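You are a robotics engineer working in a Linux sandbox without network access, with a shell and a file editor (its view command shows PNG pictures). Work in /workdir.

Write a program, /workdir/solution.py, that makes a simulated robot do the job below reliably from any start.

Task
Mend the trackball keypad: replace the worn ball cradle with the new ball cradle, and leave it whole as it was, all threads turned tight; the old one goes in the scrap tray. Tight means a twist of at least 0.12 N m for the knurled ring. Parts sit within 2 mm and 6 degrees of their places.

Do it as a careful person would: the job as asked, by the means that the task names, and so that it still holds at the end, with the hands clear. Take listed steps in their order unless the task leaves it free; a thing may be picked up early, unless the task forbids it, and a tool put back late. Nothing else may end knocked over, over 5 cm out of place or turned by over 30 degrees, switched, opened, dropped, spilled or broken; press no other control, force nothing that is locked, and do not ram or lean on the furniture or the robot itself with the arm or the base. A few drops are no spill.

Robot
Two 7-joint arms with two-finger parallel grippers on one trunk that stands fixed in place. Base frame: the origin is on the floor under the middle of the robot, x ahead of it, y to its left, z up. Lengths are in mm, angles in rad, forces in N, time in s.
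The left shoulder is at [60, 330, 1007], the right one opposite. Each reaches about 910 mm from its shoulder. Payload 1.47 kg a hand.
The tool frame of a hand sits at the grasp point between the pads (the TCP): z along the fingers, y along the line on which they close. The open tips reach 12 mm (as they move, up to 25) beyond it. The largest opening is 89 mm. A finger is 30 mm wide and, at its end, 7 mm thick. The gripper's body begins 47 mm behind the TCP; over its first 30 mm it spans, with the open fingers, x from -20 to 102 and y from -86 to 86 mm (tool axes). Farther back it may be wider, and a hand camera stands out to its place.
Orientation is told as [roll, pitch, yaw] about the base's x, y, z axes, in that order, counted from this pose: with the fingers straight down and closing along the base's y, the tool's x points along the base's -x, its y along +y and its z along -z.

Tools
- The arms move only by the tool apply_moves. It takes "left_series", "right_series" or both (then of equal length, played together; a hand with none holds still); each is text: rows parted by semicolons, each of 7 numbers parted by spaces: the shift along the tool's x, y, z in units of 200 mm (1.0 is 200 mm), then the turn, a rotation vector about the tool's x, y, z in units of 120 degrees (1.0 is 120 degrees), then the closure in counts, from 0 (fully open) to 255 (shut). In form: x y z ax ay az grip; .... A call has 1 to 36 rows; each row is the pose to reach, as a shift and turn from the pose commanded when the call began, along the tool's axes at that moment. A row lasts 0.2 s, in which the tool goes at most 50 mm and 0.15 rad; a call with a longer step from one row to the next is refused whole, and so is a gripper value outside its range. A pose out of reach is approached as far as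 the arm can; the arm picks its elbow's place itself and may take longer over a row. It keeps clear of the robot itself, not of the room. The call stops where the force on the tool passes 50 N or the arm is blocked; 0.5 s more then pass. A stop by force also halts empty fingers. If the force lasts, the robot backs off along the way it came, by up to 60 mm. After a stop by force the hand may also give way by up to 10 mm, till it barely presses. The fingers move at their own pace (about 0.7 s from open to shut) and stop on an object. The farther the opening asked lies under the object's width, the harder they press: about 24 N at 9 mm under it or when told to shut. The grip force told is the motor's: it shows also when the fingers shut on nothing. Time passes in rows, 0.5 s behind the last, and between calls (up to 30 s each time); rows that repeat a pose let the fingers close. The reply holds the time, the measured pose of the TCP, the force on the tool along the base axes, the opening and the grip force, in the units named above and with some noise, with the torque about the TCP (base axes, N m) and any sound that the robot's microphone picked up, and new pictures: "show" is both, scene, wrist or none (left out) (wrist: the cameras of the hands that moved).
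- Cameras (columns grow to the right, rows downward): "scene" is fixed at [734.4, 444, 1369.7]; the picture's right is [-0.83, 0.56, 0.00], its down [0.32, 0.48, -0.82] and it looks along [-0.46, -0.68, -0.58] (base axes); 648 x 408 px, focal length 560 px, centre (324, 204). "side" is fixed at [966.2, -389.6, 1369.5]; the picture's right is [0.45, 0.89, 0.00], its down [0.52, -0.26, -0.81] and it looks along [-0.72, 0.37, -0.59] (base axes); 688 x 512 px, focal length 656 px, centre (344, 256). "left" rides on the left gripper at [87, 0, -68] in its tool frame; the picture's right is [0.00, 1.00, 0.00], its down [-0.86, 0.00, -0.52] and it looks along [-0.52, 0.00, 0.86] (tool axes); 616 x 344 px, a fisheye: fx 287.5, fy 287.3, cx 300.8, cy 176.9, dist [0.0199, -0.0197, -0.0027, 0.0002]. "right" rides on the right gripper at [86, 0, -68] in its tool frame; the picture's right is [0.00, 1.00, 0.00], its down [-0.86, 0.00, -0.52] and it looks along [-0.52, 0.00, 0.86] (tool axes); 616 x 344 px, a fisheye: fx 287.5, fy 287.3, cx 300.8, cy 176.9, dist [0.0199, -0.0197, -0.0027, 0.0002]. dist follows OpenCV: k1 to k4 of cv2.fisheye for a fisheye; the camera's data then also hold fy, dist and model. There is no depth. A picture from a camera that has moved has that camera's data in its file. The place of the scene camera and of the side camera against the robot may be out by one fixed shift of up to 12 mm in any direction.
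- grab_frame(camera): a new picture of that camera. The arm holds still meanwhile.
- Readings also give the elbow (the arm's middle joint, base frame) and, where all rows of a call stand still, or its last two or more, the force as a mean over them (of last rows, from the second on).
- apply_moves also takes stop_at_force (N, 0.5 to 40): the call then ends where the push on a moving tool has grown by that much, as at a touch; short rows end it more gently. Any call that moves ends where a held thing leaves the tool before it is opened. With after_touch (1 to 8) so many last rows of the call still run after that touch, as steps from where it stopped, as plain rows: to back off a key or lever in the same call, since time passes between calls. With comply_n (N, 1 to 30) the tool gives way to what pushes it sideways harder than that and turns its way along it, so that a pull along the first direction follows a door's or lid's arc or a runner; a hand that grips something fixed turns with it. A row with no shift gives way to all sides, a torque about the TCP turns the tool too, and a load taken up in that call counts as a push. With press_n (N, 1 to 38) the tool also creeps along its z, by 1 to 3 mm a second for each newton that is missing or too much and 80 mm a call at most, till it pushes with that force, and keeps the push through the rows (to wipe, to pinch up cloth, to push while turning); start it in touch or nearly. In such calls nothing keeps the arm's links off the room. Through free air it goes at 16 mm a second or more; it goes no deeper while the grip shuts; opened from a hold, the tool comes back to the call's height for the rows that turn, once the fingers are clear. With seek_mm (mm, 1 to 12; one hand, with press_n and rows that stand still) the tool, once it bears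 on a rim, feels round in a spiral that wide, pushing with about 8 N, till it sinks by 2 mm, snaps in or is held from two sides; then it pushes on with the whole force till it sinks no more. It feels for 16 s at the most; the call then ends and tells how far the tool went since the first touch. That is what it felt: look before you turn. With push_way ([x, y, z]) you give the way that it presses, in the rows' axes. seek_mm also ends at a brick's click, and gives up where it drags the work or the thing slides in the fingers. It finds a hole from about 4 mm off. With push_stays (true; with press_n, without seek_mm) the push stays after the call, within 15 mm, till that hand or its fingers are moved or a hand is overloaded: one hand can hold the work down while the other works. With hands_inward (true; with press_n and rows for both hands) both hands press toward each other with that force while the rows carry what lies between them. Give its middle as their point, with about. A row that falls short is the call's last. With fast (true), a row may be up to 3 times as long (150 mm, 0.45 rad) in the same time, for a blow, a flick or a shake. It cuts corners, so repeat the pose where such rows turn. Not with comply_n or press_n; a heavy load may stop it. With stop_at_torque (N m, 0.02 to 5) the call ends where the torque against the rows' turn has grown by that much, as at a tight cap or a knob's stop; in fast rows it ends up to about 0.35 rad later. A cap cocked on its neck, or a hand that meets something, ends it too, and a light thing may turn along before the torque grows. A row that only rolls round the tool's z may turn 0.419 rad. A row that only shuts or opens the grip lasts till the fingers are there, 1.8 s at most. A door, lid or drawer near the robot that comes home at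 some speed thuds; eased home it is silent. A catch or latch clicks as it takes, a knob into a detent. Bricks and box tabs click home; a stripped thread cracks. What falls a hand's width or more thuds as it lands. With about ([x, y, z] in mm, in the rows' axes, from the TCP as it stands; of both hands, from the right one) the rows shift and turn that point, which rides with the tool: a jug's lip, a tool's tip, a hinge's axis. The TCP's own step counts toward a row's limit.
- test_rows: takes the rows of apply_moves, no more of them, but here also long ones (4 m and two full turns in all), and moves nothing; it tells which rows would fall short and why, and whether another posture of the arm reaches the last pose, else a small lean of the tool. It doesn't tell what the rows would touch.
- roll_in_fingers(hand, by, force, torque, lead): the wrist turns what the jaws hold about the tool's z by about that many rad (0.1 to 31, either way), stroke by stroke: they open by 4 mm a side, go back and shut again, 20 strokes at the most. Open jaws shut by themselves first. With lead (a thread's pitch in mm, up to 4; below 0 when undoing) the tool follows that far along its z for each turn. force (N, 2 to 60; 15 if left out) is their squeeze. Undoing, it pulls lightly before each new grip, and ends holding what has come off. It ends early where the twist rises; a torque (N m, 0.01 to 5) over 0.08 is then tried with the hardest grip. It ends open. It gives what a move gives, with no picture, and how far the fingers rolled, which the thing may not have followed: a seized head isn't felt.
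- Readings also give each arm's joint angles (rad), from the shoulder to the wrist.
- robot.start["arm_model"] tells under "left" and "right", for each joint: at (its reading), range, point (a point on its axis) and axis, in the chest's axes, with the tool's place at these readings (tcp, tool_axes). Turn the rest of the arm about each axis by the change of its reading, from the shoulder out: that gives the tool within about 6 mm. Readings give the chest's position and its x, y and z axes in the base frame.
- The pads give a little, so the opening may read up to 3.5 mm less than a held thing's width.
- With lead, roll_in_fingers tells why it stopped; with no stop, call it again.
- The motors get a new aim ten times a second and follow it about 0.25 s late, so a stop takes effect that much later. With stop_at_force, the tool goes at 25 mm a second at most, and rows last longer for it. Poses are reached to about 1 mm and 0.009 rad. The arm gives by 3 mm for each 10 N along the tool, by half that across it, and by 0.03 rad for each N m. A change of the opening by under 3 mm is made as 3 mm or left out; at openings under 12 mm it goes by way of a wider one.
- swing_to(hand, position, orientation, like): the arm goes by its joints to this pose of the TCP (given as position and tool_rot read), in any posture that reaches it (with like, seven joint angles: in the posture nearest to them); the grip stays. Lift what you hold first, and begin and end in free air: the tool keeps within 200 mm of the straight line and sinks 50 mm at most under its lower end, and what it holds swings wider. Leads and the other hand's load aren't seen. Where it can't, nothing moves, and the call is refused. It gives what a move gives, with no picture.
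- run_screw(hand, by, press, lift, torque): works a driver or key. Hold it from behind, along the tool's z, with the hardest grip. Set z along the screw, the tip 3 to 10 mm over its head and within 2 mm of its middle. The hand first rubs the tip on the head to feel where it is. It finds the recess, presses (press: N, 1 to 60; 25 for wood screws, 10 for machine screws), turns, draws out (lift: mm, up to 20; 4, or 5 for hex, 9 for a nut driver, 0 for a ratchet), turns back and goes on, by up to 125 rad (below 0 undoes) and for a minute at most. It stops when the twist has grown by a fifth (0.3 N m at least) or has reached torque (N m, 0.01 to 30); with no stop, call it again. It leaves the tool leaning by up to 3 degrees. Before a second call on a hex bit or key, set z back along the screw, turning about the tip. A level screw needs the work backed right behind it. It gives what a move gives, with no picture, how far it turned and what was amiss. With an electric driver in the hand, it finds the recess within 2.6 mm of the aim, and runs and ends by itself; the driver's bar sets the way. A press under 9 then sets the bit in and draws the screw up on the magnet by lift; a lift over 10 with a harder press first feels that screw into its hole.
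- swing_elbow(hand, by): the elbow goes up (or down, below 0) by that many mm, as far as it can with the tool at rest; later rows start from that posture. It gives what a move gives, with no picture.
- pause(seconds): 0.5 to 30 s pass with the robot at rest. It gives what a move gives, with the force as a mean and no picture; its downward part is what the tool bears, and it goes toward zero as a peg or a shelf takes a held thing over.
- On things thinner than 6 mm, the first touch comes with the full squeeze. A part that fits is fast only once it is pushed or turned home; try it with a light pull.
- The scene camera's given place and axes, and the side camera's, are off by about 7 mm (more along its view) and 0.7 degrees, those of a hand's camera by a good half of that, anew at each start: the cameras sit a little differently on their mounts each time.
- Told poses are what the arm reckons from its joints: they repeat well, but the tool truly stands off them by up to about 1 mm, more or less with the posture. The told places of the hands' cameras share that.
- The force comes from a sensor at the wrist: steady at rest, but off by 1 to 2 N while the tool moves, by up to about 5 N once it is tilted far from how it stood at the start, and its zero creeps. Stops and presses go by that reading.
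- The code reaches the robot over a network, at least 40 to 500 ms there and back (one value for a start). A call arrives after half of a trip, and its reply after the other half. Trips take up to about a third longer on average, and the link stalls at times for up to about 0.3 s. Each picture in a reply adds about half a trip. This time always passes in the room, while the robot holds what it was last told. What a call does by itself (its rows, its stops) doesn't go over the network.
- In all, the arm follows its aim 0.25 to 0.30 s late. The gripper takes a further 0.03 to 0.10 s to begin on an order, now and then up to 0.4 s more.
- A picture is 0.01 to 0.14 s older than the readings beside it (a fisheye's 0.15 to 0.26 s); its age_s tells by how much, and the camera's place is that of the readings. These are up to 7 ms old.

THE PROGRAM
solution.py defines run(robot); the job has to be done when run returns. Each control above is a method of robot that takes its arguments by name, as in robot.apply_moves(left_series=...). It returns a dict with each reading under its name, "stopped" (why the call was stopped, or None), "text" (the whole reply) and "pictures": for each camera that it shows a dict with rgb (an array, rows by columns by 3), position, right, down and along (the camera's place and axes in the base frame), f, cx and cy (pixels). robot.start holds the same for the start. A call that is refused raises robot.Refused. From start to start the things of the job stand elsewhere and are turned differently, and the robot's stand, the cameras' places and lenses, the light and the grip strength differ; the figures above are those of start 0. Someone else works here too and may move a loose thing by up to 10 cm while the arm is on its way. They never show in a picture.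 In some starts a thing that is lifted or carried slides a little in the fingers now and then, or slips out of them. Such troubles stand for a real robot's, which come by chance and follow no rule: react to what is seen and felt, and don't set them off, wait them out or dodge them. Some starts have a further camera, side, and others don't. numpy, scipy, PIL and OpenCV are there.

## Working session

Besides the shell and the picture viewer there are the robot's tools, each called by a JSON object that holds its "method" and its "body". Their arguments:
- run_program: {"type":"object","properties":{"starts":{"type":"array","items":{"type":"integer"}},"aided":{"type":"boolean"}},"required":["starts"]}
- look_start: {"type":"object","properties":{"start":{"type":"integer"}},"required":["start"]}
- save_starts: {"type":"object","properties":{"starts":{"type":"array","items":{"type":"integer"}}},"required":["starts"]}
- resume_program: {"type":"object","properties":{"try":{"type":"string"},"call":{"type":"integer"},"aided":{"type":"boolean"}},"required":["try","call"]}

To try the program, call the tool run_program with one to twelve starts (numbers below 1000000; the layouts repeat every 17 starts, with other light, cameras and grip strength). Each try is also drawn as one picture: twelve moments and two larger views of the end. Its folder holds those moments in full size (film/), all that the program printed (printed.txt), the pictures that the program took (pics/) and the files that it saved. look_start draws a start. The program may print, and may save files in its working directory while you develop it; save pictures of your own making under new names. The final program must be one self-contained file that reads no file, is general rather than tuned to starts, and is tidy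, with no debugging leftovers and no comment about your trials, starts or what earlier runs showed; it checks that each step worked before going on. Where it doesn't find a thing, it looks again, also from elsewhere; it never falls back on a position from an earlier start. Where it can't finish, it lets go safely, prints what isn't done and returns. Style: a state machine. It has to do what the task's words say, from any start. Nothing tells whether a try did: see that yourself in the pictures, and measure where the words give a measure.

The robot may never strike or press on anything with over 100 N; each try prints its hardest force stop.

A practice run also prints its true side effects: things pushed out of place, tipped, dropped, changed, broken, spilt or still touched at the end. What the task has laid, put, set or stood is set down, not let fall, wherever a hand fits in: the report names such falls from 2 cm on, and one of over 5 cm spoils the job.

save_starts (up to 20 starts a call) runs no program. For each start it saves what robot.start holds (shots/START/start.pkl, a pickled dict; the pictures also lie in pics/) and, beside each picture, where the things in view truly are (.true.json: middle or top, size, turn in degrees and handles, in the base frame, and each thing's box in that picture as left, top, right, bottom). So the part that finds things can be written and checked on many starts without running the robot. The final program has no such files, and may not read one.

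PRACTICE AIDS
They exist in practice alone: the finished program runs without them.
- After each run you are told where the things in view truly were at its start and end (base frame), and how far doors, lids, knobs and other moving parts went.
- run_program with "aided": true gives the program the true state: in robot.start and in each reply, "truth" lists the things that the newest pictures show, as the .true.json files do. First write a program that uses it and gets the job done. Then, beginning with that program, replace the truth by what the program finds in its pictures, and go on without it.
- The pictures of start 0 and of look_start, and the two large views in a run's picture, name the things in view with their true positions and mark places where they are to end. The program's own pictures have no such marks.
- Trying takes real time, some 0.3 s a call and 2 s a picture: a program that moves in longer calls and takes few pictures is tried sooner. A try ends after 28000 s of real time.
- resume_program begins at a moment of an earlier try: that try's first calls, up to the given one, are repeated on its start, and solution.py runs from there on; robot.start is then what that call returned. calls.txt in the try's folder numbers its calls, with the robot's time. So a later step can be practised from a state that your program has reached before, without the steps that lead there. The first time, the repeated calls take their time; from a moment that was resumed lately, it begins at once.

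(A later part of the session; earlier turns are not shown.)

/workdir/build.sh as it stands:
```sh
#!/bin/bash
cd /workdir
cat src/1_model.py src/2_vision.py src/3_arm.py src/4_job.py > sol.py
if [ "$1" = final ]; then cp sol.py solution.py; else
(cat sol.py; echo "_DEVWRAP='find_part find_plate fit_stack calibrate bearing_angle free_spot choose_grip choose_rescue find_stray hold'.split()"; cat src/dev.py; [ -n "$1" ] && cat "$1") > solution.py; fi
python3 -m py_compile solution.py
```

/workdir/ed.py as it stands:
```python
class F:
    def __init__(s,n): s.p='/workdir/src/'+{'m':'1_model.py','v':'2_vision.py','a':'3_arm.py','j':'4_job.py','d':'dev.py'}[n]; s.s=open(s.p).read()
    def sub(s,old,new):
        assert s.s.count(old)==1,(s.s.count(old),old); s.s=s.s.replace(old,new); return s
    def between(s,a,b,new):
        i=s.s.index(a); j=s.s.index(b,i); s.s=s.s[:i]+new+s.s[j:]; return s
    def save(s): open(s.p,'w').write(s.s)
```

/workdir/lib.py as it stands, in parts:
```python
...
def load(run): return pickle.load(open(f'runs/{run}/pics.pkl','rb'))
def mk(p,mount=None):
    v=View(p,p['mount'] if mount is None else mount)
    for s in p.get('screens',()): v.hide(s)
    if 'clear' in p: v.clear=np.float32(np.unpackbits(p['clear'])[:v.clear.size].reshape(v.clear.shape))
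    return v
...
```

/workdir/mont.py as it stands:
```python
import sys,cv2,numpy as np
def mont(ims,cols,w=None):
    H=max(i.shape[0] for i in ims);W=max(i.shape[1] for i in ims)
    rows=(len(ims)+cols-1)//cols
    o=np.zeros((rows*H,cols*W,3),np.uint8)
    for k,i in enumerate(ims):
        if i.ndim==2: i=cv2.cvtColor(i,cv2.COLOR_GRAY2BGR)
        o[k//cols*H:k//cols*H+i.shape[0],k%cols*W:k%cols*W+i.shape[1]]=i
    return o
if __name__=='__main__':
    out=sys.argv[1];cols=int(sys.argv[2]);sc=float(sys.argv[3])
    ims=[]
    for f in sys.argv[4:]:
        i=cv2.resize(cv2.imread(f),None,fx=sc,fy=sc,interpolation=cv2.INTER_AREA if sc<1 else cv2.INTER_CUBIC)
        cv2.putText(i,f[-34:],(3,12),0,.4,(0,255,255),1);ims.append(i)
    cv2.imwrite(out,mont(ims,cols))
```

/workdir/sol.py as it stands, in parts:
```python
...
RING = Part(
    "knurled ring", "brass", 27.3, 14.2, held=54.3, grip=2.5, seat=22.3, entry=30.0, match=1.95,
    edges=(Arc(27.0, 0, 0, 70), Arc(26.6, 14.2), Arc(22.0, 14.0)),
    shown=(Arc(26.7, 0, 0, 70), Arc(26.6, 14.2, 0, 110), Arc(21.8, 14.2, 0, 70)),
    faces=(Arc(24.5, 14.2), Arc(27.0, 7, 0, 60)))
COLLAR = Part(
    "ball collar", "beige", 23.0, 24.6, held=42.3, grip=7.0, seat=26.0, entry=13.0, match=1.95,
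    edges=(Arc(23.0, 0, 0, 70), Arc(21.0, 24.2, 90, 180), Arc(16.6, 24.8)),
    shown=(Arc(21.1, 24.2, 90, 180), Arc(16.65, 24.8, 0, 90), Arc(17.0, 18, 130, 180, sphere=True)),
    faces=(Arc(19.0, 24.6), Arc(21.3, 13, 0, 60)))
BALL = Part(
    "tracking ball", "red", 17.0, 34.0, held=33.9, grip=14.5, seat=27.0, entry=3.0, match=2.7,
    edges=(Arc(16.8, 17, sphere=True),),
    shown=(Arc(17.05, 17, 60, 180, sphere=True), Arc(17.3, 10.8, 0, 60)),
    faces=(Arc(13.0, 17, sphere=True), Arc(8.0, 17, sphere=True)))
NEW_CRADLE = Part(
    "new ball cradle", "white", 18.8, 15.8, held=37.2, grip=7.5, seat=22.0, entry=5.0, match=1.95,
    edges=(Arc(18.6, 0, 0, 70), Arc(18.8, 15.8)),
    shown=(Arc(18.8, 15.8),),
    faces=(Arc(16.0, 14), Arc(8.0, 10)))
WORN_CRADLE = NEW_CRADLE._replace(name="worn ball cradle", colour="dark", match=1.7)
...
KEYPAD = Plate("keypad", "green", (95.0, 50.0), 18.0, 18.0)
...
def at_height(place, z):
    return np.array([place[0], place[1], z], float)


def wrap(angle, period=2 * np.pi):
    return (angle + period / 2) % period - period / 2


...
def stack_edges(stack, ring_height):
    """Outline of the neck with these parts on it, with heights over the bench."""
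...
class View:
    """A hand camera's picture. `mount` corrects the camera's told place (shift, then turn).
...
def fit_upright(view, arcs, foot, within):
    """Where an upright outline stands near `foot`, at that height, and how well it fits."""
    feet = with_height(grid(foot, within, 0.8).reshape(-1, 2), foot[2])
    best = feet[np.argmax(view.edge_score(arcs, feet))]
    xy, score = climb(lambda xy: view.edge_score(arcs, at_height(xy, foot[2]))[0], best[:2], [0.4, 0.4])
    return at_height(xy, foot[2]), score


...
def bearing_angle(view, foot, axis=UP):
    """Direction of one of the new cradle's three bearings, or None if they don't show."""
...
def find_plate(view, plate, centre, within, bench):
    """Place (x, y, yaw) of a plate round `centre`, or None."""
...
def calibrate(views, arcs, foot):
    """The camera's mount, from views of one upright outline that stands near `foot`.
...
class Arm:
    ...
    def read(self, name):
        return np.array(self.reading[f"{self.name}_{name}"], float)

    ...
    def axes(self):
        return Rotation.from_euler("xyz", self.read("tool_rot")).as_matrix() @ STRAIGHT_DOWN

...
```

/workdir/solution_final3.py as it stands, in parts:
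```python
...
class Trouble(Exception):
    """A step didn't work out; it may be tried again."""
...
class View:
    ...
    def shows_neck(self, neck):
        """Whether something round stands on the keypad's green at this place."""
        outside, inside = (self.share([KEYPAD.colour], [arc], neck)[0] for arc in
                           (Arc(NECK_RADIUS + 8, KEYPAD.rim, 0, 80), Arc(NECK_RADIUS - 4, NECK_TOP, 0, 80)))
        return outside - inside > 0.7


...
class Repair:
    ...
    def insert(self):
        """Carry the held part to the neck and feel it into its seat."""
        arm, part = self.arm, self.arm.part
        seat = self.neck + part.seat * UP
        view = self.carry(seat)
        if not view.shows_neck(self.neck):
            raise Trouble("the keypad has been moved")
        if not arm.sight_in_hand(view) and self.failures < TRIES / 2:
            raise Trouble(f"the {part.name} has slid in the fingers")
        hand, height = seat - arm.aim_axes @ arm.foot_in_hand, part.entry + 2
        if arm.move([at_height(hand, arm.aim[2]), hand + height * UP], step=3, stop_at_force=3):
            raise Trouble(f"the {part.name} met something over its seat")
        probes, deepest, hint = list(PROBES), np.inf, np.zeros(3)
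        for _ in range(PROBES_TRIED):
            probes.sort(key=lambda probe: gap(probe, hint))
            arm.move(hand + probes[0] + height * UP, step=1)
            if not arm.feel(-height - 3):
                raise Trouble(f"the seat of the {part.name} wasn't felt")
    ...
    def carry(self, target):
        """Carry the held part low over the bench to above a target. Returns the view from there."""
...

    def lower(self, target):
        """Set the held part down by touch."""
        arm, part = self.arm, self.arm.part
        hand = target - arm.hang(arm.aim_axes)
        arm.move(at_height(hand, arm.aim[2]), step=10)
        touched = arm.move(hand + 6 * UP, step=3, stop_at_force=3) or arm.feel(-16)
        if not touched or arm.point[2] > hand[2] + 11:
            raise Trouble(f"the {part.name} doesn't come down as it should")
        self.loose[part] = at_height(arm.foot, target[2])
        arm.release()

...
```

View /workdir/v/a.png

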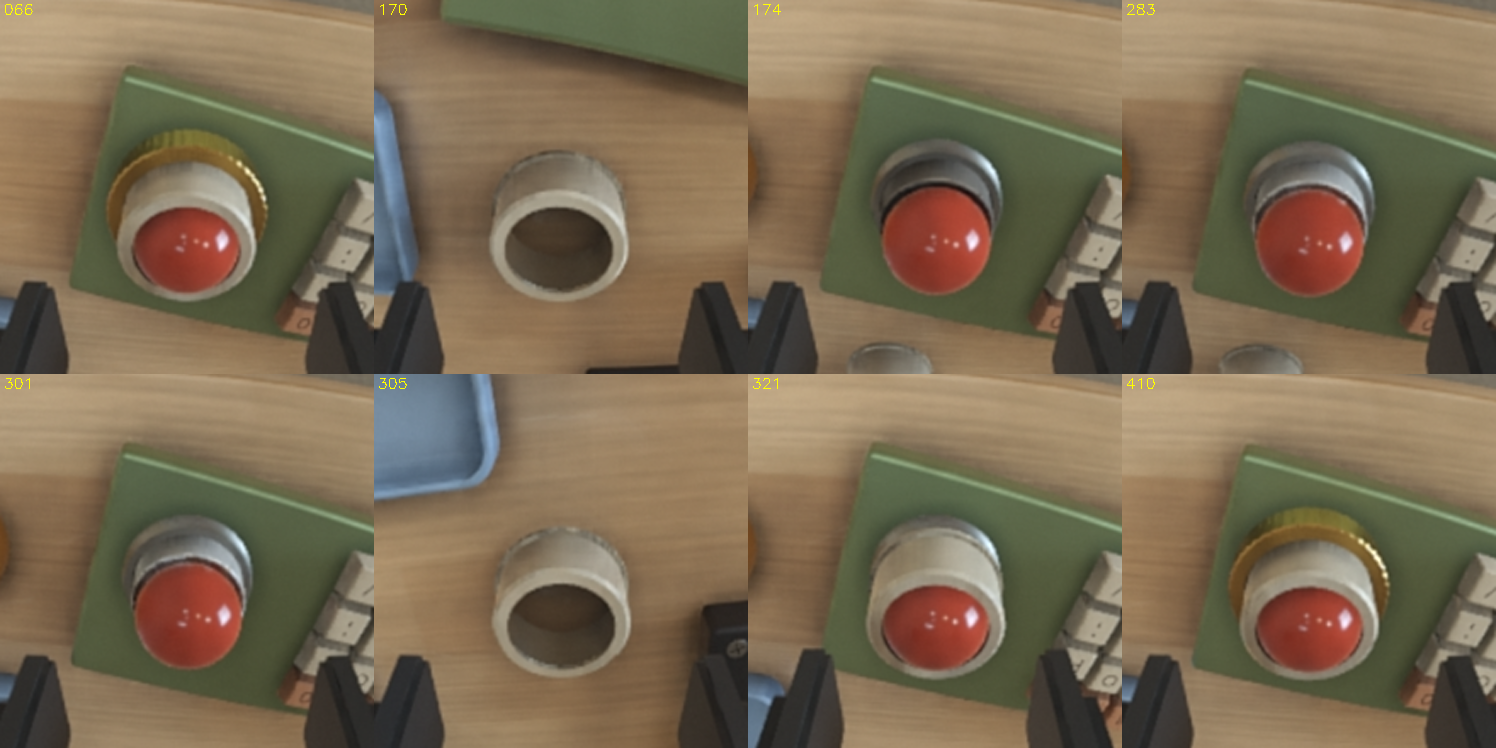

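{"method": "run_program", "body": {"starts": [412,413,414,415,416], "aided": false}}

```text
start 412: the program ran to its end; ended at 551 s after 350 calls; force stops 0; side effects: none; picture: runs/048_start412/film.png
truly, at the start (base frame, mm): trackball keypad middle [603.0, -53.0, 814.0], turned -85.0 degrees; ball cradle middle [503.0, -145.0, 808.0], turned 13.0 degrees; tracking ball middle [597.0, -114.0, 844.0], turned -85.0 degrees; ball collar middle [597.0, -114.0, 838.0], turned -85.0 degrees; knurled ring middle [597.0, -114.0, 825.0], turned -85.0 degrees; scrap tray inside top [535.0, 105.0, 804.0], turned -90.0 degrees; scrap tray middle [535.0, 105.0, 809.0], turned -90.0 degrees; electric screwdriver middle [595.0, 207.0, 808.0], turned -10.0 degrees; dummy spring middle [535.0, -445.0, 814.0], turned -90.0 degrees; water jug middle [600.0, 390.0, 884.0], turned 90.0 degrees; parts dish middle [630.0, -245.0, 809.0], turned -90.0 degrees; giant switch housing middle [535.0, -525.0, 812.0], turned -87.0 degrees; contact leaf middle [635.0, -481.0, 819.0], turned -90.0 degrees; switch opener lever middle [801.0, -90.0, 1016.0], turned to 60.0 degrees (shut 60.0, open 0.0); slotted holder middle [635.0, -505.0, 806.0], turned -90.0 degrees; light module middle [635.0, -531.0, 819.0], turned -90.0 degrees
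truly, at the end (base frame, mm): trackball keypad middle [603.0, -54.0, 814.0], turned -85.0 degrees; ball cradle middle [597.0, -114.0, 830.0], turned 35.0 degrees; tracking ball middle [597.0, -114.0, 844.0], turned -85.0 degrees; ball collar middle [597.0, -114.0, 838.0], turned -84.0 degrees; knurled ring middle [597.0, -114.0, 825.0], turned 117.0 degrees; worn ball cradle middle [536.0, 106.0, 812.0], turned -92.0 degrees; scrap tray inside top [535.0, 105.0, 804.0], turned -90.0 degrees; dummy spring middle [535.0, -445.0, 814.0], turned -90.0 degrees; giant switch housing middle [535.0, -525.0, 812.0], turned -87.0 degrees; water jug middle [600.0, 390.0, 884.0], turned 90.0 degrees; contact leaf middle [635.0, -481.0, 819.0], turned -90.0 degrees; light module middle [635.0, -531.0, 819.0], turned -90.0 degrees
truly, parts that move: switch opener lever turns from 60 (shut) to 0 (open) degrees: 60 at the start, 60 to 60 on the way, 60 at the end
The ring is tight at 0.22 N m.
The keypad is mended, and the worn cradle is in the scrap tray.

start 413: the program ran to its end; ended at 586 s after 354 calls; force stops 0; side effects: none; picture: runs/048_start413/film.png
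truly, at the start (base frame, mm): trackball keypad middle [542.0, -71.0, 814.0], turned -100.0 degrees; ball cradle middle [485.0, -234.0, 808.0], turned 36.0 degrees; tracking ball middle [520.0, -127.0, 844.0], turned -100.0 degrees; ball collar middle [520.0, -127.0, 838.0], turned -100.0 degrees; knurled ring middle [520.0, -127.0, 825.0], turned -100.0 degrees; scrap tray inside top [485.0, 105.0, 804.0], turned -90.0 degrees; parts dish middle [580.0, -245.0, 809.0], turned -90.0 degrees; dummy spring middle [485.0, -445.0, 814.0], turned -90.0 degrees; switch opener lever middle [751.0, -90.0, 1016.0], turned to 60.0 degrees (shut 60.0, open 0.0); scrap tray middle [485.0, 105.0, 809.0], turned -90.0 degrees; electric screwdriver middle [545.0, 207.0, 808.0], turned -10.0 degrees; contact leaf middle [585.0, -481.0, 819.0], turned -90.0 degrees; keyboard switch middle [720.0, -309.0, 812.0], turned -84.0 degrees; giant switch housing middle [485.0, -525.0, 812.0], turned -87.0 degrees; keyboard switch middle [721.0, -345.0, 812.0], turned -89.0 degrees; slotted holder middle [585.0, -505.0, 806.0], turned -90.0 degrees
truly, at the end (base frame, mm): trackball keypad middle [542.0, -70.0, 814.0], turned -101.0 degrees; ball cradle middle [519.0, -127.0, 830.0], turned 22.0 degrees; tracking ball middle [519.0, -127.0, 844.0], turned -102.0 degrees; ball collar middle [519.0, -127.0, 838.0], turned -102.0 degrees; knurled ring middle [519.0, -127.0, 825.0], turned 103.0 degrees; worn ball cradle middle [487.0, 105.0, 812.0], turned -109.0 degrees; scrap tray inside top [485.0, 105.0, 804.0], turned -90.0 degrees; dummy spring middle [485.0, -445.0, 814.0], turned -90.0 degrees; water jug middle [550.0, 390.0, 884.0], turned 90.0 degrees; giant switch housing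 middle [485.0, -525.0, 812.0], turned -87.0 degrees; contact leaf middle [585.0, -481.0, 819.0], turned -90.0 degrees; light module middle [585.0, -531.0, 819.0], turned -90.0 degrees; slotted holder middle [585.0, -505.0, 806.0], turned -90.0 degrees; lamp plinth middle [540.0, -640.0, 810.0], turned -90.0 degrees
truly, parts that move: switch opener lever turns from 60 (shut) to 0 (open) degrees: 60 at the start, 60 to 60 on the way, 60 at the end
The ring is tight at 0.21 N m.
The keypad is mended, and the worn cradle is in the scrap tray.

start 414: the program ran to its end; ended at 624 s after 383 calls; force stops 0; side effects: none; picture: runs/048_start414/film.png
truly, at the start (base frame, mm): trackball keypad middle [582.0, 71.0, 814.0], turned -85.0 degrees; ball cradle middle [580.0, -172.0, 808.0], turned -165.0 degrees; tracking ball middle [576.0, 10.0, 844.0], turned -85.0 degrees; ball collar middle [576.0, 10.0, 838.0], turned -85.0 degrees; knurled ring middle [576.0, 10.0, 825.0], turned -85.0 degrees; scrap tray inside top [585.0, 255.0, 804.0], turned -90.0 degrees; dummy spring middle [585.0, -295.0, 814.0], turned -90.0 degrees; scrap tray middle [585.0, 255.0, 809.0], turned -90.0 degrees; parts dish middle [680.0, -95.0, 809.0], turned -90.0 degrees; giant switch housing middle [585.0, -375.0, 812.0], turned -87.0 degrees; contact leaf middle [685.0, -331.0, 819.0], turned -90.0 degrees; electric screwdriver middle [645.0, 357.0, 808.0], turned -10.0 degrees; slotted holder middle [685.0, -355.0, 806.0], turned -90.0 degrees; light module middle [685.0, -381.0, 819.0], turned -90.0 degrees; water jug middle [650.0, 540.0, 884.0], turned 90.0 degrees
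truly, at the end (base frame, mm): trackball keypad middle [582.0, 71.0, 814.0], turned -85.0 degrees; ball cradle middle [575.0, 10.0, 830.0], turned 154.0 degrees; tracking ball middle [575.0, 10.0, 844.0], turned -91.0 degrees; ball collar middle [575.0, 10.0, 838.0], turned -84.0 degrees; knurled ring middle [575.0, 10.0, 825.0], turned 113.0 degrees; worn ball cradle middle [587.0, 255.0, 812.0], turned -62.0 degrees; scrap tray inside top [585.0, 255.0, 804.0], turned -90.0 degrees; giant switch housing middle [585.0, -375.0, 812.0], turned -87.0 degrees; water jug middle [650.0, 540.0, 884.0], turned 90.0 degrees; dummy spring middle [585.0, -295.0, 814.0], turned -90.0 degrees
truly, parts that move: switch opener lever turns from 60 (shut) to 0 (open) degrees: 60 at the start, 60 to 60 on the way, 60 at the end
The ring is tight at 0.20 N m.
The keypad is mended, and the worn cradle is in the scrap tray.

start 415: the program ran to its end; ended at 590 s after 353 calls; force stops 0; side effects: none; picture: runs/048_start415/film.png
truly, at the start (base frame, mm): trackball keypad middle [508.0, 66.0, 814.0], turned -85.0 degrees; ball cradle middle [479.0, -117.0, 808.0], turned -33.0 degrees; tracking ball middle [501.0, 5.0, 844.0], turned -85.0 degrees; ball collar middle [501.0, 5.0, 838.0], turned -85.0 degrees; knurled ring middle [501.0, 5.0, 825.0], turned -85.0 degrees; scrap tray inside top [485.0, 255.0, 804.0], turned -90.0 degrees; scrap tray middle [485.0, 255.0, 809.0], turned -90.0 degrees; electric screwdriver middle [545.0, 357.0, 808.0], turned -10.0 degrees; switch opener lever middle [751.0, 60.0, 1016.0], turned to 60.0 degrees (shut 60.0, open 0.0); parts dish middle [580.0, -95.0, 809.0], turned -90.0 degrees; dummy spring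 middle [485.0, -295.0, 814.0], turned -90.0 degrees; water jug middle [550.0, 540.0, 884.0], turned 90.0 degrees; rechargeable battery middle [770.0, 234.0, 811.0], turned -90.0 degrees; rechargeable battery middle [772.0, 270.0, 811.0], turned -91.0 degrees; battery tray middle [770.0, 270.0, 810.0], turned -90.0 degrees; rechargeable battery middle [770.0, 307.0, 811.0], turned -90.0 degrees
truly, at the end (base frame, mm): trackball keypad middle [509.0, 66.0, 814.0], turned -85.0 degrees; ball cradle middle [501.0, 5.0, 830.0], turned -86.0 degrees; tracking ball middle [501.0, 5.0, 844.0], turned -91.0 degrees; ball collar middle [502.0, 5.0, 838.0], turned -86.0 degrees; knurled ring middle [502.0, 5.0, 825.0], turned 114.0 degrees; worn ball cradle middle [487.0, 255.0, 812.0], turned -108.0 degrees; scrap tray inside top [485.0, 255.0, 804.0], turned -90.0 degrees; water jug middle [550.0, 540.0, 884.0], turned 90.0 degrees; giant switch housing middle [485.0, -375.0, 812.0], turned -87.0 degrees; lamp plinth middle [540.0, -490.0, 810.0], turned -90.0 degrees; dummy spring middle [485.0, -295.0, 814.0], turned -90.0 degrees; electric screwdriver middle [545.0, 357.0, 808.0], turned -10.0 degrees; light module middle [585.0, -381.0, 819.0], turned -90.0 degrees; scrap tray middle [485.0, 255.0, 809.0], turned -90.0 degrees; contact leaf middle [585.0, -331.0, 819.0], turned -90.0 degrees; slotted holder middle [585.0, -355.0, 806.0], turned -90.0 degrees
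truly, parts that move: switch opener lever turns from 60 (shut) to 0 (open) degrees: 60 at the start, 60 to 60 on the way, 60 at the end
The ring is tight at 0.20 N m.
The keypad is mended, and the worn cradle is in the scrap tray.

start 416: the program ran to its end; ended at 589 s after 352 calls; force stops 0; side effects: none; picture: runs/048_start416/film.png
truly, at the start (base frame, mm): trackball keypad middle [472.0, -57.0, 814.0], turned -97.0 degrees; ball cradle middle [403.0, -260.0, 808.0], turned 22.0 degrees; tracking ball middle [453.0, -115.0, 844.0], turned -97.0 degrees; ball collar middle [453.0, -115.0, 838.0], turned -97.0 degrees; knurled ring middle [453.0, -115.0, 825.0], turned -97.0 degrees; scrap tray inside top [435.0, 105.0, 804.0], turned -90.0 degrees; scrap tray middle [435.0, 105.0, 809.0], turned -90.0 degrees; electric screwdriver middle [495.0, 207.0, 808.0], turned -10.0 degrees; dummy spring middle [435.0, -445.0, 814.0], turned -90.0 degrees; parts dish middle [530.0, -245.0, 809.0], turned -90.0 degrees; switch opener lever middle [701.0, -90.0, 1016.0], turned to 60.0 degrees (shut 60.0, open 0.0); water jug middle [500.0, 390.0, 884.0], turned 90.0 degrees; giant switch housing middle [435.0, -525.0, 812.0], turned -87.0 degrees; contact leaf middle [535.0, -481.0, 819.0], turned -90.0 degrees; slotted holder middle [535.0, -505.0, 806.0], turned -90.0 degrees; light module middle [535.0, -531.0, 819.0], turned -90.0 degrees
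truly, at the end (base frame, mm): trackball keypad middle [472.0, -57.0, 814.0], turned -97.0 degrees; ball cradle middle [453.0, -115.0, 830.0], turned 16.0 degrees; tracking ball middle [453.0, -115.0, 844.0], turned -97.0 degrees; ball collar middle [453.0, -115.0, 838.0], turned -97.0 degrees; knurled ring middle [453.0, -115.0, 825.0], turned 28.0 degrees; worn ball cradle middle [437.0, 105.0, 812.0], turned -110.0 degrees; scrap tray inside top [435.0, 105.0, 804.0], turned -90.0 degrees; water jug middle [500.0, 390.0, 884.0], turned 90.0 degrees; dummy spring middle [435.0, -445.0, 814.0], turned -90.0 degrees; giant switch housing middle [435.0, -525.0, 812.0], turned -87.0 degrees; contact leaf middle [535.0, -481.0, 819.0], turned -90.0 degrees; light module middle [535.0, -531.0, 819.0], turned -90.0 degrees; slotted holder middle [535.0, -505.0, 806.0], turned -90.0 degrees; lamp plinth middle [490.0, -640.0, 810.0], turned -90.0 degrees; electric screwdriver middle [495.0, 207.0, 808.0], turned -10.0 degrees; parts dish middle [530.0, -245.0, 809.0], turned -90.0 degrees
truly, parts that move: switch opener lever turns from 60 (shut) to 0 (open) degrees: 60 at the start, 60 to 60 on the way, 60 at the end
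The ring is tight at 0.22 N m.
The keypad is mended, and the worn cradle is in the scrap tray.
```

```bash
cd /workdir; cmp solution.py solution_final3.py && echo same
```

```text
same
```

```bash
cd /workdir && ls runs/048_start416/pics | grep png | tr '\n' ' '; echo; cut -c1-150 runs/048_start416/calls.txt | sed -n 195,250p; cat lib.py; cat src/dev.py
```

```text
000_left.png 000_right.png 000_scene.png 000_side.png 009_right.png 012_right.png 016_right.png 019_right.png 023_right.png 033_right.png 037_right.png 040_right.png 044_right.png 047_right.png 051_right.png 054_right.png 058_right.png 062_right.png 065_right.png 134_right.png 143_right.png 147_right.png 151_right.png 160_right.png 169_right.png 173_right.png 182_right.png 191_right.png 195_right.png 204_right.png 213_right.png 217_right.png 222_right.png 225_right.png 234_right.png 241_right.png 245_right.png 250_right.png 254_right.png 263_right.png 270_right.png 273_right.png 277_right.png 281_right.png 289_right.png 297_right.png 300_right.png 304_right.png 307_right.png 316_right.png 324_right.png 328_right.png 392_right.png 395_right.png 
195 323.9 s apply_moves
196 326.2 s apply_moves
197 329.5 s apply_moves
198 330.7 s pause
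199 330.8 s grab_frame
200 332.9 s apply_moves
201 333.8 s apply_moves
202 337.3 s apply_moves
203 338.6 s apply_moves
204 339.9 s apply_moves
205 341.1 s pause
206 341.2 s grab_frame
207 342.8 s apply_moves
208 345.5 s apply_moves
209 346.7 s pause
210 346.8 s grab_frame
211 348.0 s apply_moves
212 349.7 s apply_moves
213 350.9 s pause
214 351.1 s grab_frame
215 353.1 s apply_moves
216 355.9 s apply_moves
217 357.0 s pause
218 357.2 s grab_frame
219 358.7 s apply_moves
220 361.4 s apply_moves
221 362.8 s apply_moves
222 364.1 s apply_moves
223 366.2 s apply_moves
224 369.5 s apply_moves
225 370.7 s pause
226 370.8 s grab_frame
227 372.7 s apply_moves
228 373.6 s apply_moves
229 376.3 s apply_moves
230 377.6 s apply_moves
231 378.9 s apply_moves
232 380.1 s pause
233 380.2 s grab_frame
234 382.6 s apply_moves
235 383.7 s pause
236 384.1 s grab_frame
237 385.4 s apply_moves
238 387.4 s apply_moves
239 388.5 s pause
240 388.6 s grab_frame
241 391.4 s apply_moves
242 392.5 s pause
243 392.7 s grab_frame
244 393.8 s apply_moves
245 396.7 s apply_moves
246 398.0 s apply_moves
247 399.4 s apply_moves
248 401.7 s apply_moves
249 406.4 s apply_moves
250 407.6 s pause
from sol import *
import pickle
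from mont import mont
def load(run): return pickle.load(open(f'runs/{run}/pics.pkl','rb'))
def mk(p,mount=None):
    v=View(p,p['mount'] if mount is None else mount)
    for s in p.get('screens',()): v.hide(s)
    if 'clear' in p: v.clear=np.float32(np.unpackbits(p['clear'])[:v.clear.size].reshape(v.clear.shape))
    return v
def crop(v,centre,half=60,sc=4,draw=(),label=''):
    u,w=v.pixels(np.array(centre,float)).round().astype(int)
    im=np.ascontiguousarray(np.uint8(np.clip(v.balanced*1.15,0,1)*255)[:,:,::-1])
    im=cv2.resize(cv2.getRectSubPix(im,(2*half+1,2*half+1),(float(u),float(w))),None,fx=sc,fy=sc,interpolation=cv2.INTER_CUBIC)
    for pts in draw:
        for q in v.pixels(pts).reshape(-1,2):
            cv2.circle(im,tuple(np.int32(((q-[u,w]+half+.5)*sc-.5)*16)),14,(0,255,0),-1,cv2.LINE_AA,4)
    cv2.putText(im,str(label),(3,12),0,.45,(0,255,255),1);return im
def save(ims,cols): cv2.imwrite('v/a.png',mont(ims,cols))
np.set_printoptions(precision=2,suppress=True,linewidth=170)


# ---- development wrapper (not part of the final program) ----
import pickle, time as _time, traceback
_F=open('log.txt','w'); _P=[]; _T={}; _S={'state':'','n':0}
def _log(*a): print(*a,file=_F,flush=True)
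def _fmt(x):
    if isinstance(x,(Part,Plate)): return x.name
    if isinstance(x,np.ndarray): return str(np.round(x,2).tolist()) if x.size<9 else '..'
    if isinstance(x,(float,np.floating)): return '%.2f'%x
    if isinstance(x,(tuple,list)): return '..' if x and isinstance(x[0],(Arc,View)) else '('+' '.join(map(_fmt,x))+')'
    if x is None or isinstance(x,(bool,int,str,np.bool_)): return str(x)
    return getattr(x,'__name__','.')
def _wrap(owner,name,state=False):
    f=owner[name] if isinstance(owner,dict) else getattr(owner,name)
    def g(*a,**k):
        if state:
            _S['state']=name; st=a[0].part
            _log('==',name,st.name if st else '',a[0].arm.name,'call',_S['n'],'t',a[0].arm.reading['time'])
        try: r=f(*a,**k)
        except Trouble as e:
            if state: _log('!! TROUBLE',e,'call',_S['n']); 'aim' in str(e) and _log('   TEXT',_S['text'].replace('\n',' | '))
            raise
        if not state: _log('  ',name,' '.join(_fmt(x) for x in a if not isinstance(x,(View,Repair,Arm))),'->',_fmt(r))
        return r
    g.__name__=name
    if isinstance(owner,dict): owner[name]=g
    else: setattr(owner,name,g)
for _n in 'survey rescue unscrew fetch set_down insert verify tighten inspect recover give_up'.split(): _wrap(Repair,_n,True)
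for _n in _DEVWRAP: 
    for _o in (Repair,Arm,globals()):
        if (_n in _o if isinstance(_o,dict) else hasattr(_o,_n)): _wrap(_o,_n); break
_fn=Repair.feel_neck
def _feel(self): _fn(self); _log('   neck',_fmt(self.neck))
Repair.feel_neck=_feel
_sih=Arm.sight_in_hand
def _sight(self,view):
    a=self.foot_in_hand.copy(); r=_sih(self,view); _log('   INHAND',self.part.name,_fmt(self.foot_in_hand-a),'tilt',round(np.degrees(np.arccos(min(1,(self.axes@self.axis_in_hand)[2]))),1),'' if r else 'SLID'); return r
Arm.sight_in_hand=_sight
_av=Arm.look
def _view(self):
    v=_av(self); picture=v.picture
    _P.append(dict(picture,cam=self.name,tag='%s%d'%(_S['state'],_S['n']),mount=self.mount.copy(),clear=np.packbits(v.clear>0),point=self.point,axes=self.axes,part=self.part and self.part.name,foot=self.foot if self.part else None,truth=dict(_T)))
    _log('   pic',len(_P)-1); return v
Arm.look=_view
class _Rec:
    def __init__(s,r): s.r=r; s.start=r.start; s.Refused=r.Refused; s.note(r.start)
    def note(s,r):
        for x in r.get('truth') or []:
            n=x['name']
            if n in('trackball keypad','ball cradle','worn ball cradle','tracking ball','ball collar','knurled ring','scrap tray','parts dish'):
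                v=(x['centre'],x['yaw'],x['tilt'])
                if _T.get(n)!=v: _T[n]=v; _log('      TRUE',n,*v)
    def __getattr__(s,n):
        def f(**k):
            r=getattr(s.r,n)(**k); _S['n']+=1; s.note(r)
            h='left' if 'left_series' in k else 'right'
            if h+'_position' in r and n!='pause':
                _log('      #',_S['n'],h[0],r[h+'_position'],r[h+'_tool_rot'],'F',r[h+'_contact_force'],'Tz',r[h+'_wrist_torque'][2],'w',r[h+'_gripper_width'],'J',np.round(r[h+'_joint angles'],2).tolist(),(r['stopped'] or '').replace('the force on the tool changed by as much as was asked','F').replace(' (right hand)','').replace('; the commanded pose now lies','|').split('|')[0][:200],[l for l in r['text'].split('\n') if 'sound' in l or 'heard' in l] or '')
            _S['text']=r.get('text','')
            return r
        return f
_run=run
def run(robot):
    try: _run(_Rec(robot))
    except Exception: _log(traceback.format_exc()); raise
    finally: pickle.dump(_P,open('pics.pkl','wb'))
```

```bash
cd /workdir && python3 - <<'E'
import cv2
from mont import mont
ims=[]
for n in ('191','195','213','217','222','225','234','241'):
    i=cv2.imread(f'runs/048_start416/pics/{n}_right.png')[60:320,180:420]
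    i=cv2.resize(i,None,fx=1.6,fy=1.6,interpolation=cv2.INTER_CUBIC)
    cv2.putText(i,n,(3,14),0,.5,(0,255,255),1); ims.append(i)
cv2.imwrite('v/a.png',mont(ims,4))
E
cat runs/048_start416/pics/217_right.json; ls runs/048_start416/pics | head -12
```

```text
{"position": [315.3, -256.1, 941.2], "right": [0.0445, 0.999, 0.0025], "down": [0.8525, -0.0393, 0.5213], "along": [0.5209, -0.0212, -0.8534], "f": 287.5, "cx": 300.8, "cy": 176.9, "fy": 287.3, "dist": [0.0199, -0.0197, -0.0027, 0.0002], "model": "fisheye", "age_s": 0.188}000_left.json
000_left.png
000_right.json
000_right.png
000_scene.json
000_scene.png
000_side.json
000_side.png
009_right.json
009_right.png
012_right.json
012_right.png
```

View /workdir/v/a.png

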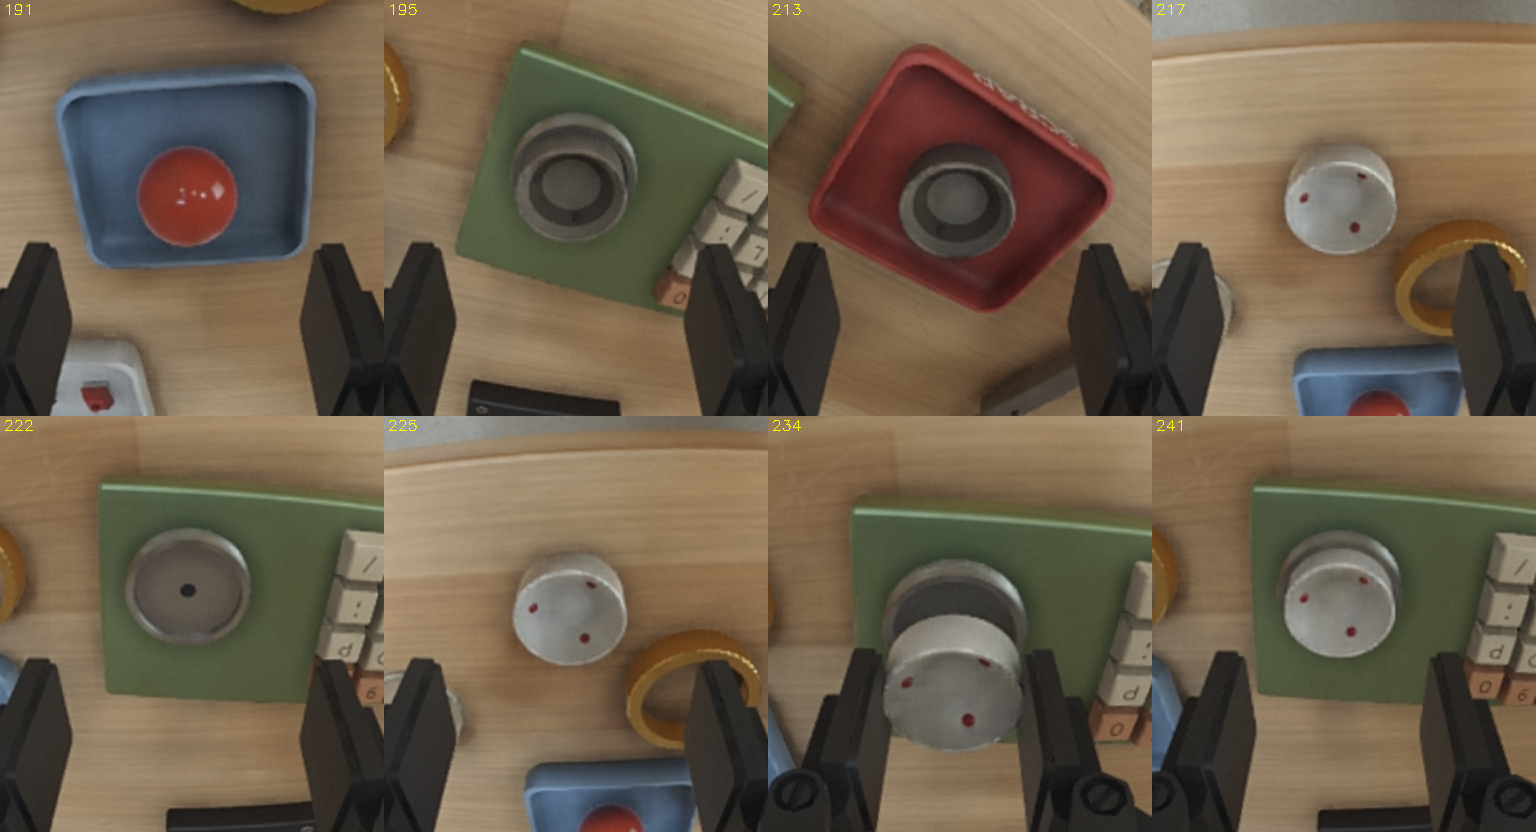

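```bash
cd /workdir && cat > t47.py <<'E'
from lib import *
import json,sys,glob
def V(run,n,mount=np.zeros(6)):
    p=json.load(open(f'runs/{run}/pics/{n}_right.json')); p['rgb']=cv2.imread(f'runs/{run}/pics/{n}_right.png')[:,:,::-1].copy()
    return View(p,mount)
if __name__=='__main__':
    run='048_start416'
    vs=[V(run,n) for n in '037 040 044 047 051 054 058'.split()]
    mount,neck,mis=calibrate(vs,stack_edges([WORN_CRADLE,BALL,COLLAR,RING],18),np.array([453.,-115,800]))
    print(mount,neck,mis)
    for n in ('217','225'):
        v=V(run,n,mount); foot,s=fit_upright(v,NEW_CRADLE.edges,np.array([403.,-260,800]),8)
        print(n,foot,np.degrees(bearing_angle(v,foot)),'cam yaw',np.degrees(np.arctan2(-v.axes[0,0],v.axes[1,0])))
    for n in ('241','250'):
        v=V(run,n,mount); foot,s=fit_upright(v,NEW_CRADLE.shown,np.array([453.,-115,822]),8)
        print(n,foot,np.degrees(bearing_angle(v,foot)),'cam yaw',np.degrees(np.arctan2(-v.axes[0,0],v.axes[1,0])))
    for n in ('065','151','173','195','222','250'):
        v=V(run,n,mount); p=find_plate(v,KEYPAD,np.array([472,-57]),120,800.); print(n,p[:2],np.degrees(p[2]))
    v=V(run,'234',mount);print('carry cam yaw',np.degrees(np.arctan2(-v.axes[0,0],v.axes[1,0])))
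E
python3 t47.py
```

```text
[ 2.58  2.93 -1.27 -0.   -0.   -0.  ] [ 453.56 -114.93  800.  ] 0.3622094314650042
217 [ 404.56 -259.09  800.  ] 21.90257641254654 cam yaw -2.3478913355379865
225 [ 404.15 -259.26  800.  ] 21.664586514967617 cam yaw -2.8517436636878943
241 [ 453.13 -114.56  822.  ] 16.540022567945933 cam yaw -2.8114329863162446
250 [ 452.88 -114.31  822.  ] 15.942422494677052 cam yaw 14.66306016811944
065 [477.  -53.5] 263.0
151 [477.  -53.5] 263.0
173 [477.  -53.5] 263.0
195 [477.  -53.5] 263.0
222 [477.  -55.5] 263.0
250 [477.  -53.5] 263.0
carry cam yaw -2.800060091208956
```

```bash
cd /workdir && cat > t48.py <<'E'
from t47 import *
run='048_start416'
vs=[V(run,n) for n in '037 040 044 047 051 054 058'.split()]
mount,neck,mis=calibrate(vs,stack_edges([WORN_CRADLE,BALL,COLLAR,RING],18),np.array([453.,-115,800]))
v=V(run,'234',mount)
for z in (838,840,842,844,846):
    foot,s=fit_upright(v,NEW_CRADLE.edges,np.array([453.,-115,z]),8)
    print(z,foot,s,np.degrees(bearing_angle(v,foot)))
E
python3 t48.py; sed -n 250,275p runs/048_start416/calls.txt; head -5 runs/048_start416/calls.txt
cat > t49.py <<'E'
# cradle yaw error over all dev runs is not stored; list logs with truth
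import glob,re
print([f for f in glob.glob('runs/*/log.txt') if 'TRUE' in open(f).read()][-30:])
E
python3 t49.py
```

```text
838 [ 457.11 -114.97  838.  ] 1.718391371804549 16.694826924699175
840 [ 455.71 -114.85  840.  ] 1.7880329819886542 17.364055170451273
842 [ 454.2 -114.2  842. ] 1.6350299559495796 16.204708367292778
844 [ 452.97 -114.15  844.  ] 1.506935645734508 16.368814045658535
846 [ 451.79 -114.56  846.  ] 1.430760501988394 16.5256225756337
250 407.6 s pause
251 407.7 s grab_frame
252 410.7 s apply_moves
253 411.6 s apply_moves
254 417.1 s apply_moves
255 418.4 s apply_moves
256 419.7 s apply_moves
257 420.8 s pause
258 421.0 s grab_frame
259 422.7 s apply_moves
260 423.8 s pause
261 424.0 s grab_frame
262 425.2 s apply_moves
263 426.6 s apply_moves
264 427.7 s pause
265 427.8 s grab_frame
266 429.9 s apply_moves
267 431.1 s pause
268 431.2 s grab_frame
269 432.3 s apply_moves
270 435.6 s apply_moves
271 436.9 s apply_moves
272 438.3 s apply_moves
273 440.6 s apply_moves
274 443.3 s apply_moves
275 444.4 s pause
1 1.9 s apply_moves
2 4.2 s swing_to
3 7.7 s apply_moves
4 10.4 s swing_to
5 14.2 s apply_moves
['runs/013_start6/log.txt', 'runs/018_start13/log.txt', 'runs/027_start36/log.txt', 'runs/039_start201/log.txt', 'runs/012_start0/log.txt', 'runs/024_start32/log.txt', 'runs/021_start32/log.txt', 'runs/014_start7/log.txt', 'runs/021_start28/log.txt', 'runs/023_start42/log.txt', 'runs/018_start11/log.txt', 'runs/028_start34/log.txt', 'runs/032_start59/log.txt', 'runs/011_start2/log.txt', 'runs/010_start0/log.txt', 'runs/013_start9/log.txt', 'runs/035_start201/log.txt', 'runs/032_start66/log.txt', 'runs/022_start39/log.txt', 'runs/031_start63/log.txt', 'runs/040_start201/log.txt', 'runs/021_start30/log.txt', 'runs/013_start1/log.txt', 'runs/031_start55/log.txt',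 'runs/020_start16/log.txt', 'runs/015_start16/log.txt', 'runs/020_start13/log.txt', 'runs/021_start31/log.txt', 'runs/022_start34/log.txt', 'runs/038_start201/log.txt']
```

```bash
cd /workdir && cat > t50.py <<'E'
from lib import *
import glob,re,os
for f in sorted(glob.glob('runs/0[34]*/pics.pkl')):
    run=f.split('/')[1]
    try: ps=load(run)
    except Exception as e: continue
    for k,p in enumerate(ps[:-1]):
        if p.get('part')=='new ball cradle' and p['tag'].startswith('insert') and ps[k+1]['tag'].startswith('verify') and ps[k+1].get('part') is None:
            v=mk(p); a=bearing_angle(v,p['foot'])
            w=mk(ps[k+1]); foot,s=fit_upright(w,NEW_CRADLE.shown,at_height(p['foot'],822),8)
            b=bearing_angle(w,foot); kp=find_plate(w,KEYPAD,foot,120,800.)
            if a is None or b is None or kp is None: print(run,a,b,kp); continue
            d=lambda x: round(float(np.degrees(wrap(x,2*np.pi/3))),1)
            print(run[:13],'hand-seated',d(a-b),'seated-keypad',d(b-kp[2]),end=' | ')
E
python3 t50.py
```

```text
030_start102 hand-seated 2.6 seated-keypad -1.6 | 030_start107 hand-seated -0.2 seated-keypad 0.0 | 030_start111 hand-seated -2.3 seated-keypad 2.6 | 030_start112 hand-seated -1.2 seated-keypad 0.2 | 030_start113 hand-seated -0.3 seated-keypad 0.9 | 030_start114 hand-seated 0.1 seated-keypad 1.2 | 030_start115 hand-seated -1.2 seated-keypad -0.6 | 030_start116 hand-seated -1.5 seated-keypad -0.5 | 030_start117 hand-seated 1.1 seated-keypad -1.0 | 030_start118 hand-seated -2.0 seated-keypad 1.8 | 031_start52 hand-seated 0.2 seated-keypad -0.3 | 031_start55 hand-seated 0.3 seated-keypad 1.4 | 031_start63 hand-seated 0.5 seated-keypad 1.6 | 032_start59 hand-seated 1.3 seated-keypad 0.4 | 032_start64 hand-seated -2.4 seated-keypad -0.6 |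 032_start66 hand-seated -0.1 seated-keypad -0.9 | 041_start207 hand-seated -1.2 seated-keypad 0.7 | 042_start209 hand-seated 1.0 seated-keypad -0.1 | 042_start210 hand-seated -0.2 seated-keypad 2.8 | 042_start211 hand-seated 0.3 seated-keypad 0.9 | 042_start212 hand-seated -0.3 seated-keypad 2.8 | 042_start213 hand-seated -3.3 seated-keypad 2.4 | 042_start214 hand-seated -0.9 seated-keypad -0.8 | 042_start215 hand-seated 0.3 seated-keypad -0.4 | 042_start216 hand-seated 0.7 seated-keypad 0.5 | 044_start224 hand-seated 1.2 seated-keypad 0.3 | 044_start236 hand-seated 1.7 seated-keypad 0.2 | 044_start303 hand-seated -0.8 seated-keypad 1.5 | 045_start235 hand-seated -0.2 seated-keypad -1.2 | 045_start237 hand-seated 0.9 seated-keypad -0.3 | 045_start238 hand-seated 2.8 seated-keypad 0.2 | 045_start239 hand-seated 0.4 seated-keypad -0.9 | 045_start252 hand-seated 0.2 seated-keypad 3.1 | 045_start253 hand-seated 0.2 seated-keypad 0.0 | 
```

```bash
cd /workdir && python3 - <<'E'
from ed import F
F('j').sub('''        view = self.carry(seat)
        if not view.shows_neck(self.neck):
            raise Trouble("the keypad has been moved")
''','''        view = self.carry(seat)
        if not view.shows_neck(self.neck):
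            raise Trouble("the keypad has been moved")
        if part is NEW_CRADLE:
            view = self.line_up(view, seat)
''').sub('''    def lower(self, target):
''','''    def line_up(self, view, seat):
        """Undo a small turn of the new cradle in the fingers, judged by its bearings. Returns the view."""
        bearings = bearing_angle(view, self.arm.foot)
        turn = 0.0 if bearings is None else wrap(self.plates[KEYPAD][2] - bearings, 2 * np.pi / 3)
        if abs(turn) < 0.055:
            return view
        self.place_yaw += np.clip(turn, -0.09, 0.09)
        return self.carry(seat)

    def lower(self, target):
''').save()
E
./build.sh final && diff solution.py solution_final3.py; awk 'length>120' solution.py | wc -l
cp solution.py solution_final4.py; rm -rf src_final4; cp -r src src_final4
```

```text
881,882d880
<         if part is NEW_CRADLE:
<             view = self.line_up(view, seat)
1499,1507d1496
< 
<     def line_up(self, view, seat):
<         """Undo a small turn of the new cradle in the fingers, judged by its bearings. Returns the view."""
<         bearings = bearing_angle(view, self.arm.foot)
<         turn = 0.0 if bearings is None else wrap(self.plates[KEYPAD][2] - bearings, 2 * np.pi / 3)
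<         if abs(turn) < 0.055:
<             return view
<         self.place_yaw += np.clip(turn, -0.09, 0.09)
<         return self.carry(seat)
0
```

{"method": "run_program", "body": {"starts": [416], "aided": false}}

```text
start 416: the program ran to its end; ended at 657 s after 401 calls; force stops 0; side effects: none; picture: runs/049_start416/film.png
truly, at the start (base frame, mm): trackball keypad middle [472.0, -57.0, 814.0], turned -97.0 degrees; ball cradle middle [403.0, -260.0, 808.0], turned 22.0 degrees; tracking ball middle [453.0, -115.0, 844.0], turned -97.0 degrees; ball collar middle [453.0, -115.0, 838.0], turned -97.0 degrees; knurled ring middle [453.0, -115.0, 825.0], turned -97.0 degrees; scrap tray inside top [435.0, 105.0, 804.0], turned -90.0 degrees; scrap tray middle [435.0, 105.0, 809.0], turned -90.0 degrees; electric screwdriver middle [495.0, 207.0, 808.0], turned -10.0 degrees; dummy spring middle [435.0, -445.0, 814.0], turned -90.0 degrees; parts dish middle [530.0, -245.0, 809.0], turned -90.0 degrees; switch opener lever middle [701.0, -90.0, 1016.0], turned to 60.0 degrees (shut 60.0, open 0.0); water jug middle [500.0, 390.0, 884.0], turned 90.0 degrees; giant switch housing middle [435.0, -525.0, 812.0], turned -87.0 degrees; contact leaf middle [535.0, -481.0, 819.0], turned -90.0 degrees; slotted holder middle [535.0, -505.0, 806.0], turned -90.0 degrees; light module middle [535.0, -531.0, 819.0], turned -90.0 degrees
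truly, at the end (base frame, mm): trackball keypad middle [472.0, -57.0, 814.0], turned -97.0 degrees; ball cradle middle [453.0, -115.0, 830.0], turned 22.0 degrees; tracking ball middle [453.0, -115.0, 844.0], turned -97.0 degrees; ball collar middle [453.0, -115.0, 838.0], turned -96.0 degrees; knurled ring middle [453.0, -115.0, 825.0], turned 28.0 degrees; worn ball cradle middle [438.0, 106.0, 812.0], turned -110.0 degrees; scrap tray inside top [435.0, 105.0, 804.0], turned -90.0 degrees; water jug middle [500.0, 390.0, 884.0], turned 90.0 degrees; dummy spring middle [435.0, -445.0, 814.0], turned -90.0 degrees; giant switch housing middle [435.0, -525.0, 812.0], turned -87.0 degrees; contact leaf middle [535.0, -481.0, 819.0], turned -90.0 degrees; light module middle [535.0, -531.0, 819.0], turned -90.0 degrees; slotted holder middle [535.0, -505.0, 806.0], turned -90.0 degrees; lamp plinth middle [490.0, -640.0, 810.0], turned -90.0 degrees; electric screwdriver middle [495.0, 207.0, 808.0], turned -10.0 degrees; parts dish middle [530.0, -245.0, 809.0], turned -90.0 degrees
truly, parts that move: switch opener lever turns from 60 (shut) to 0 (open) degrees: 60 at the start, 60 to 60 on the way, 60 at the end
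insert: the knurled ring slipped out of the fingers
insert: the knurled ring has slid in the fingers
The ring is tight at 0.20 N m.
The keypad is mended, and the worn cradle is in the scrap tray.
```

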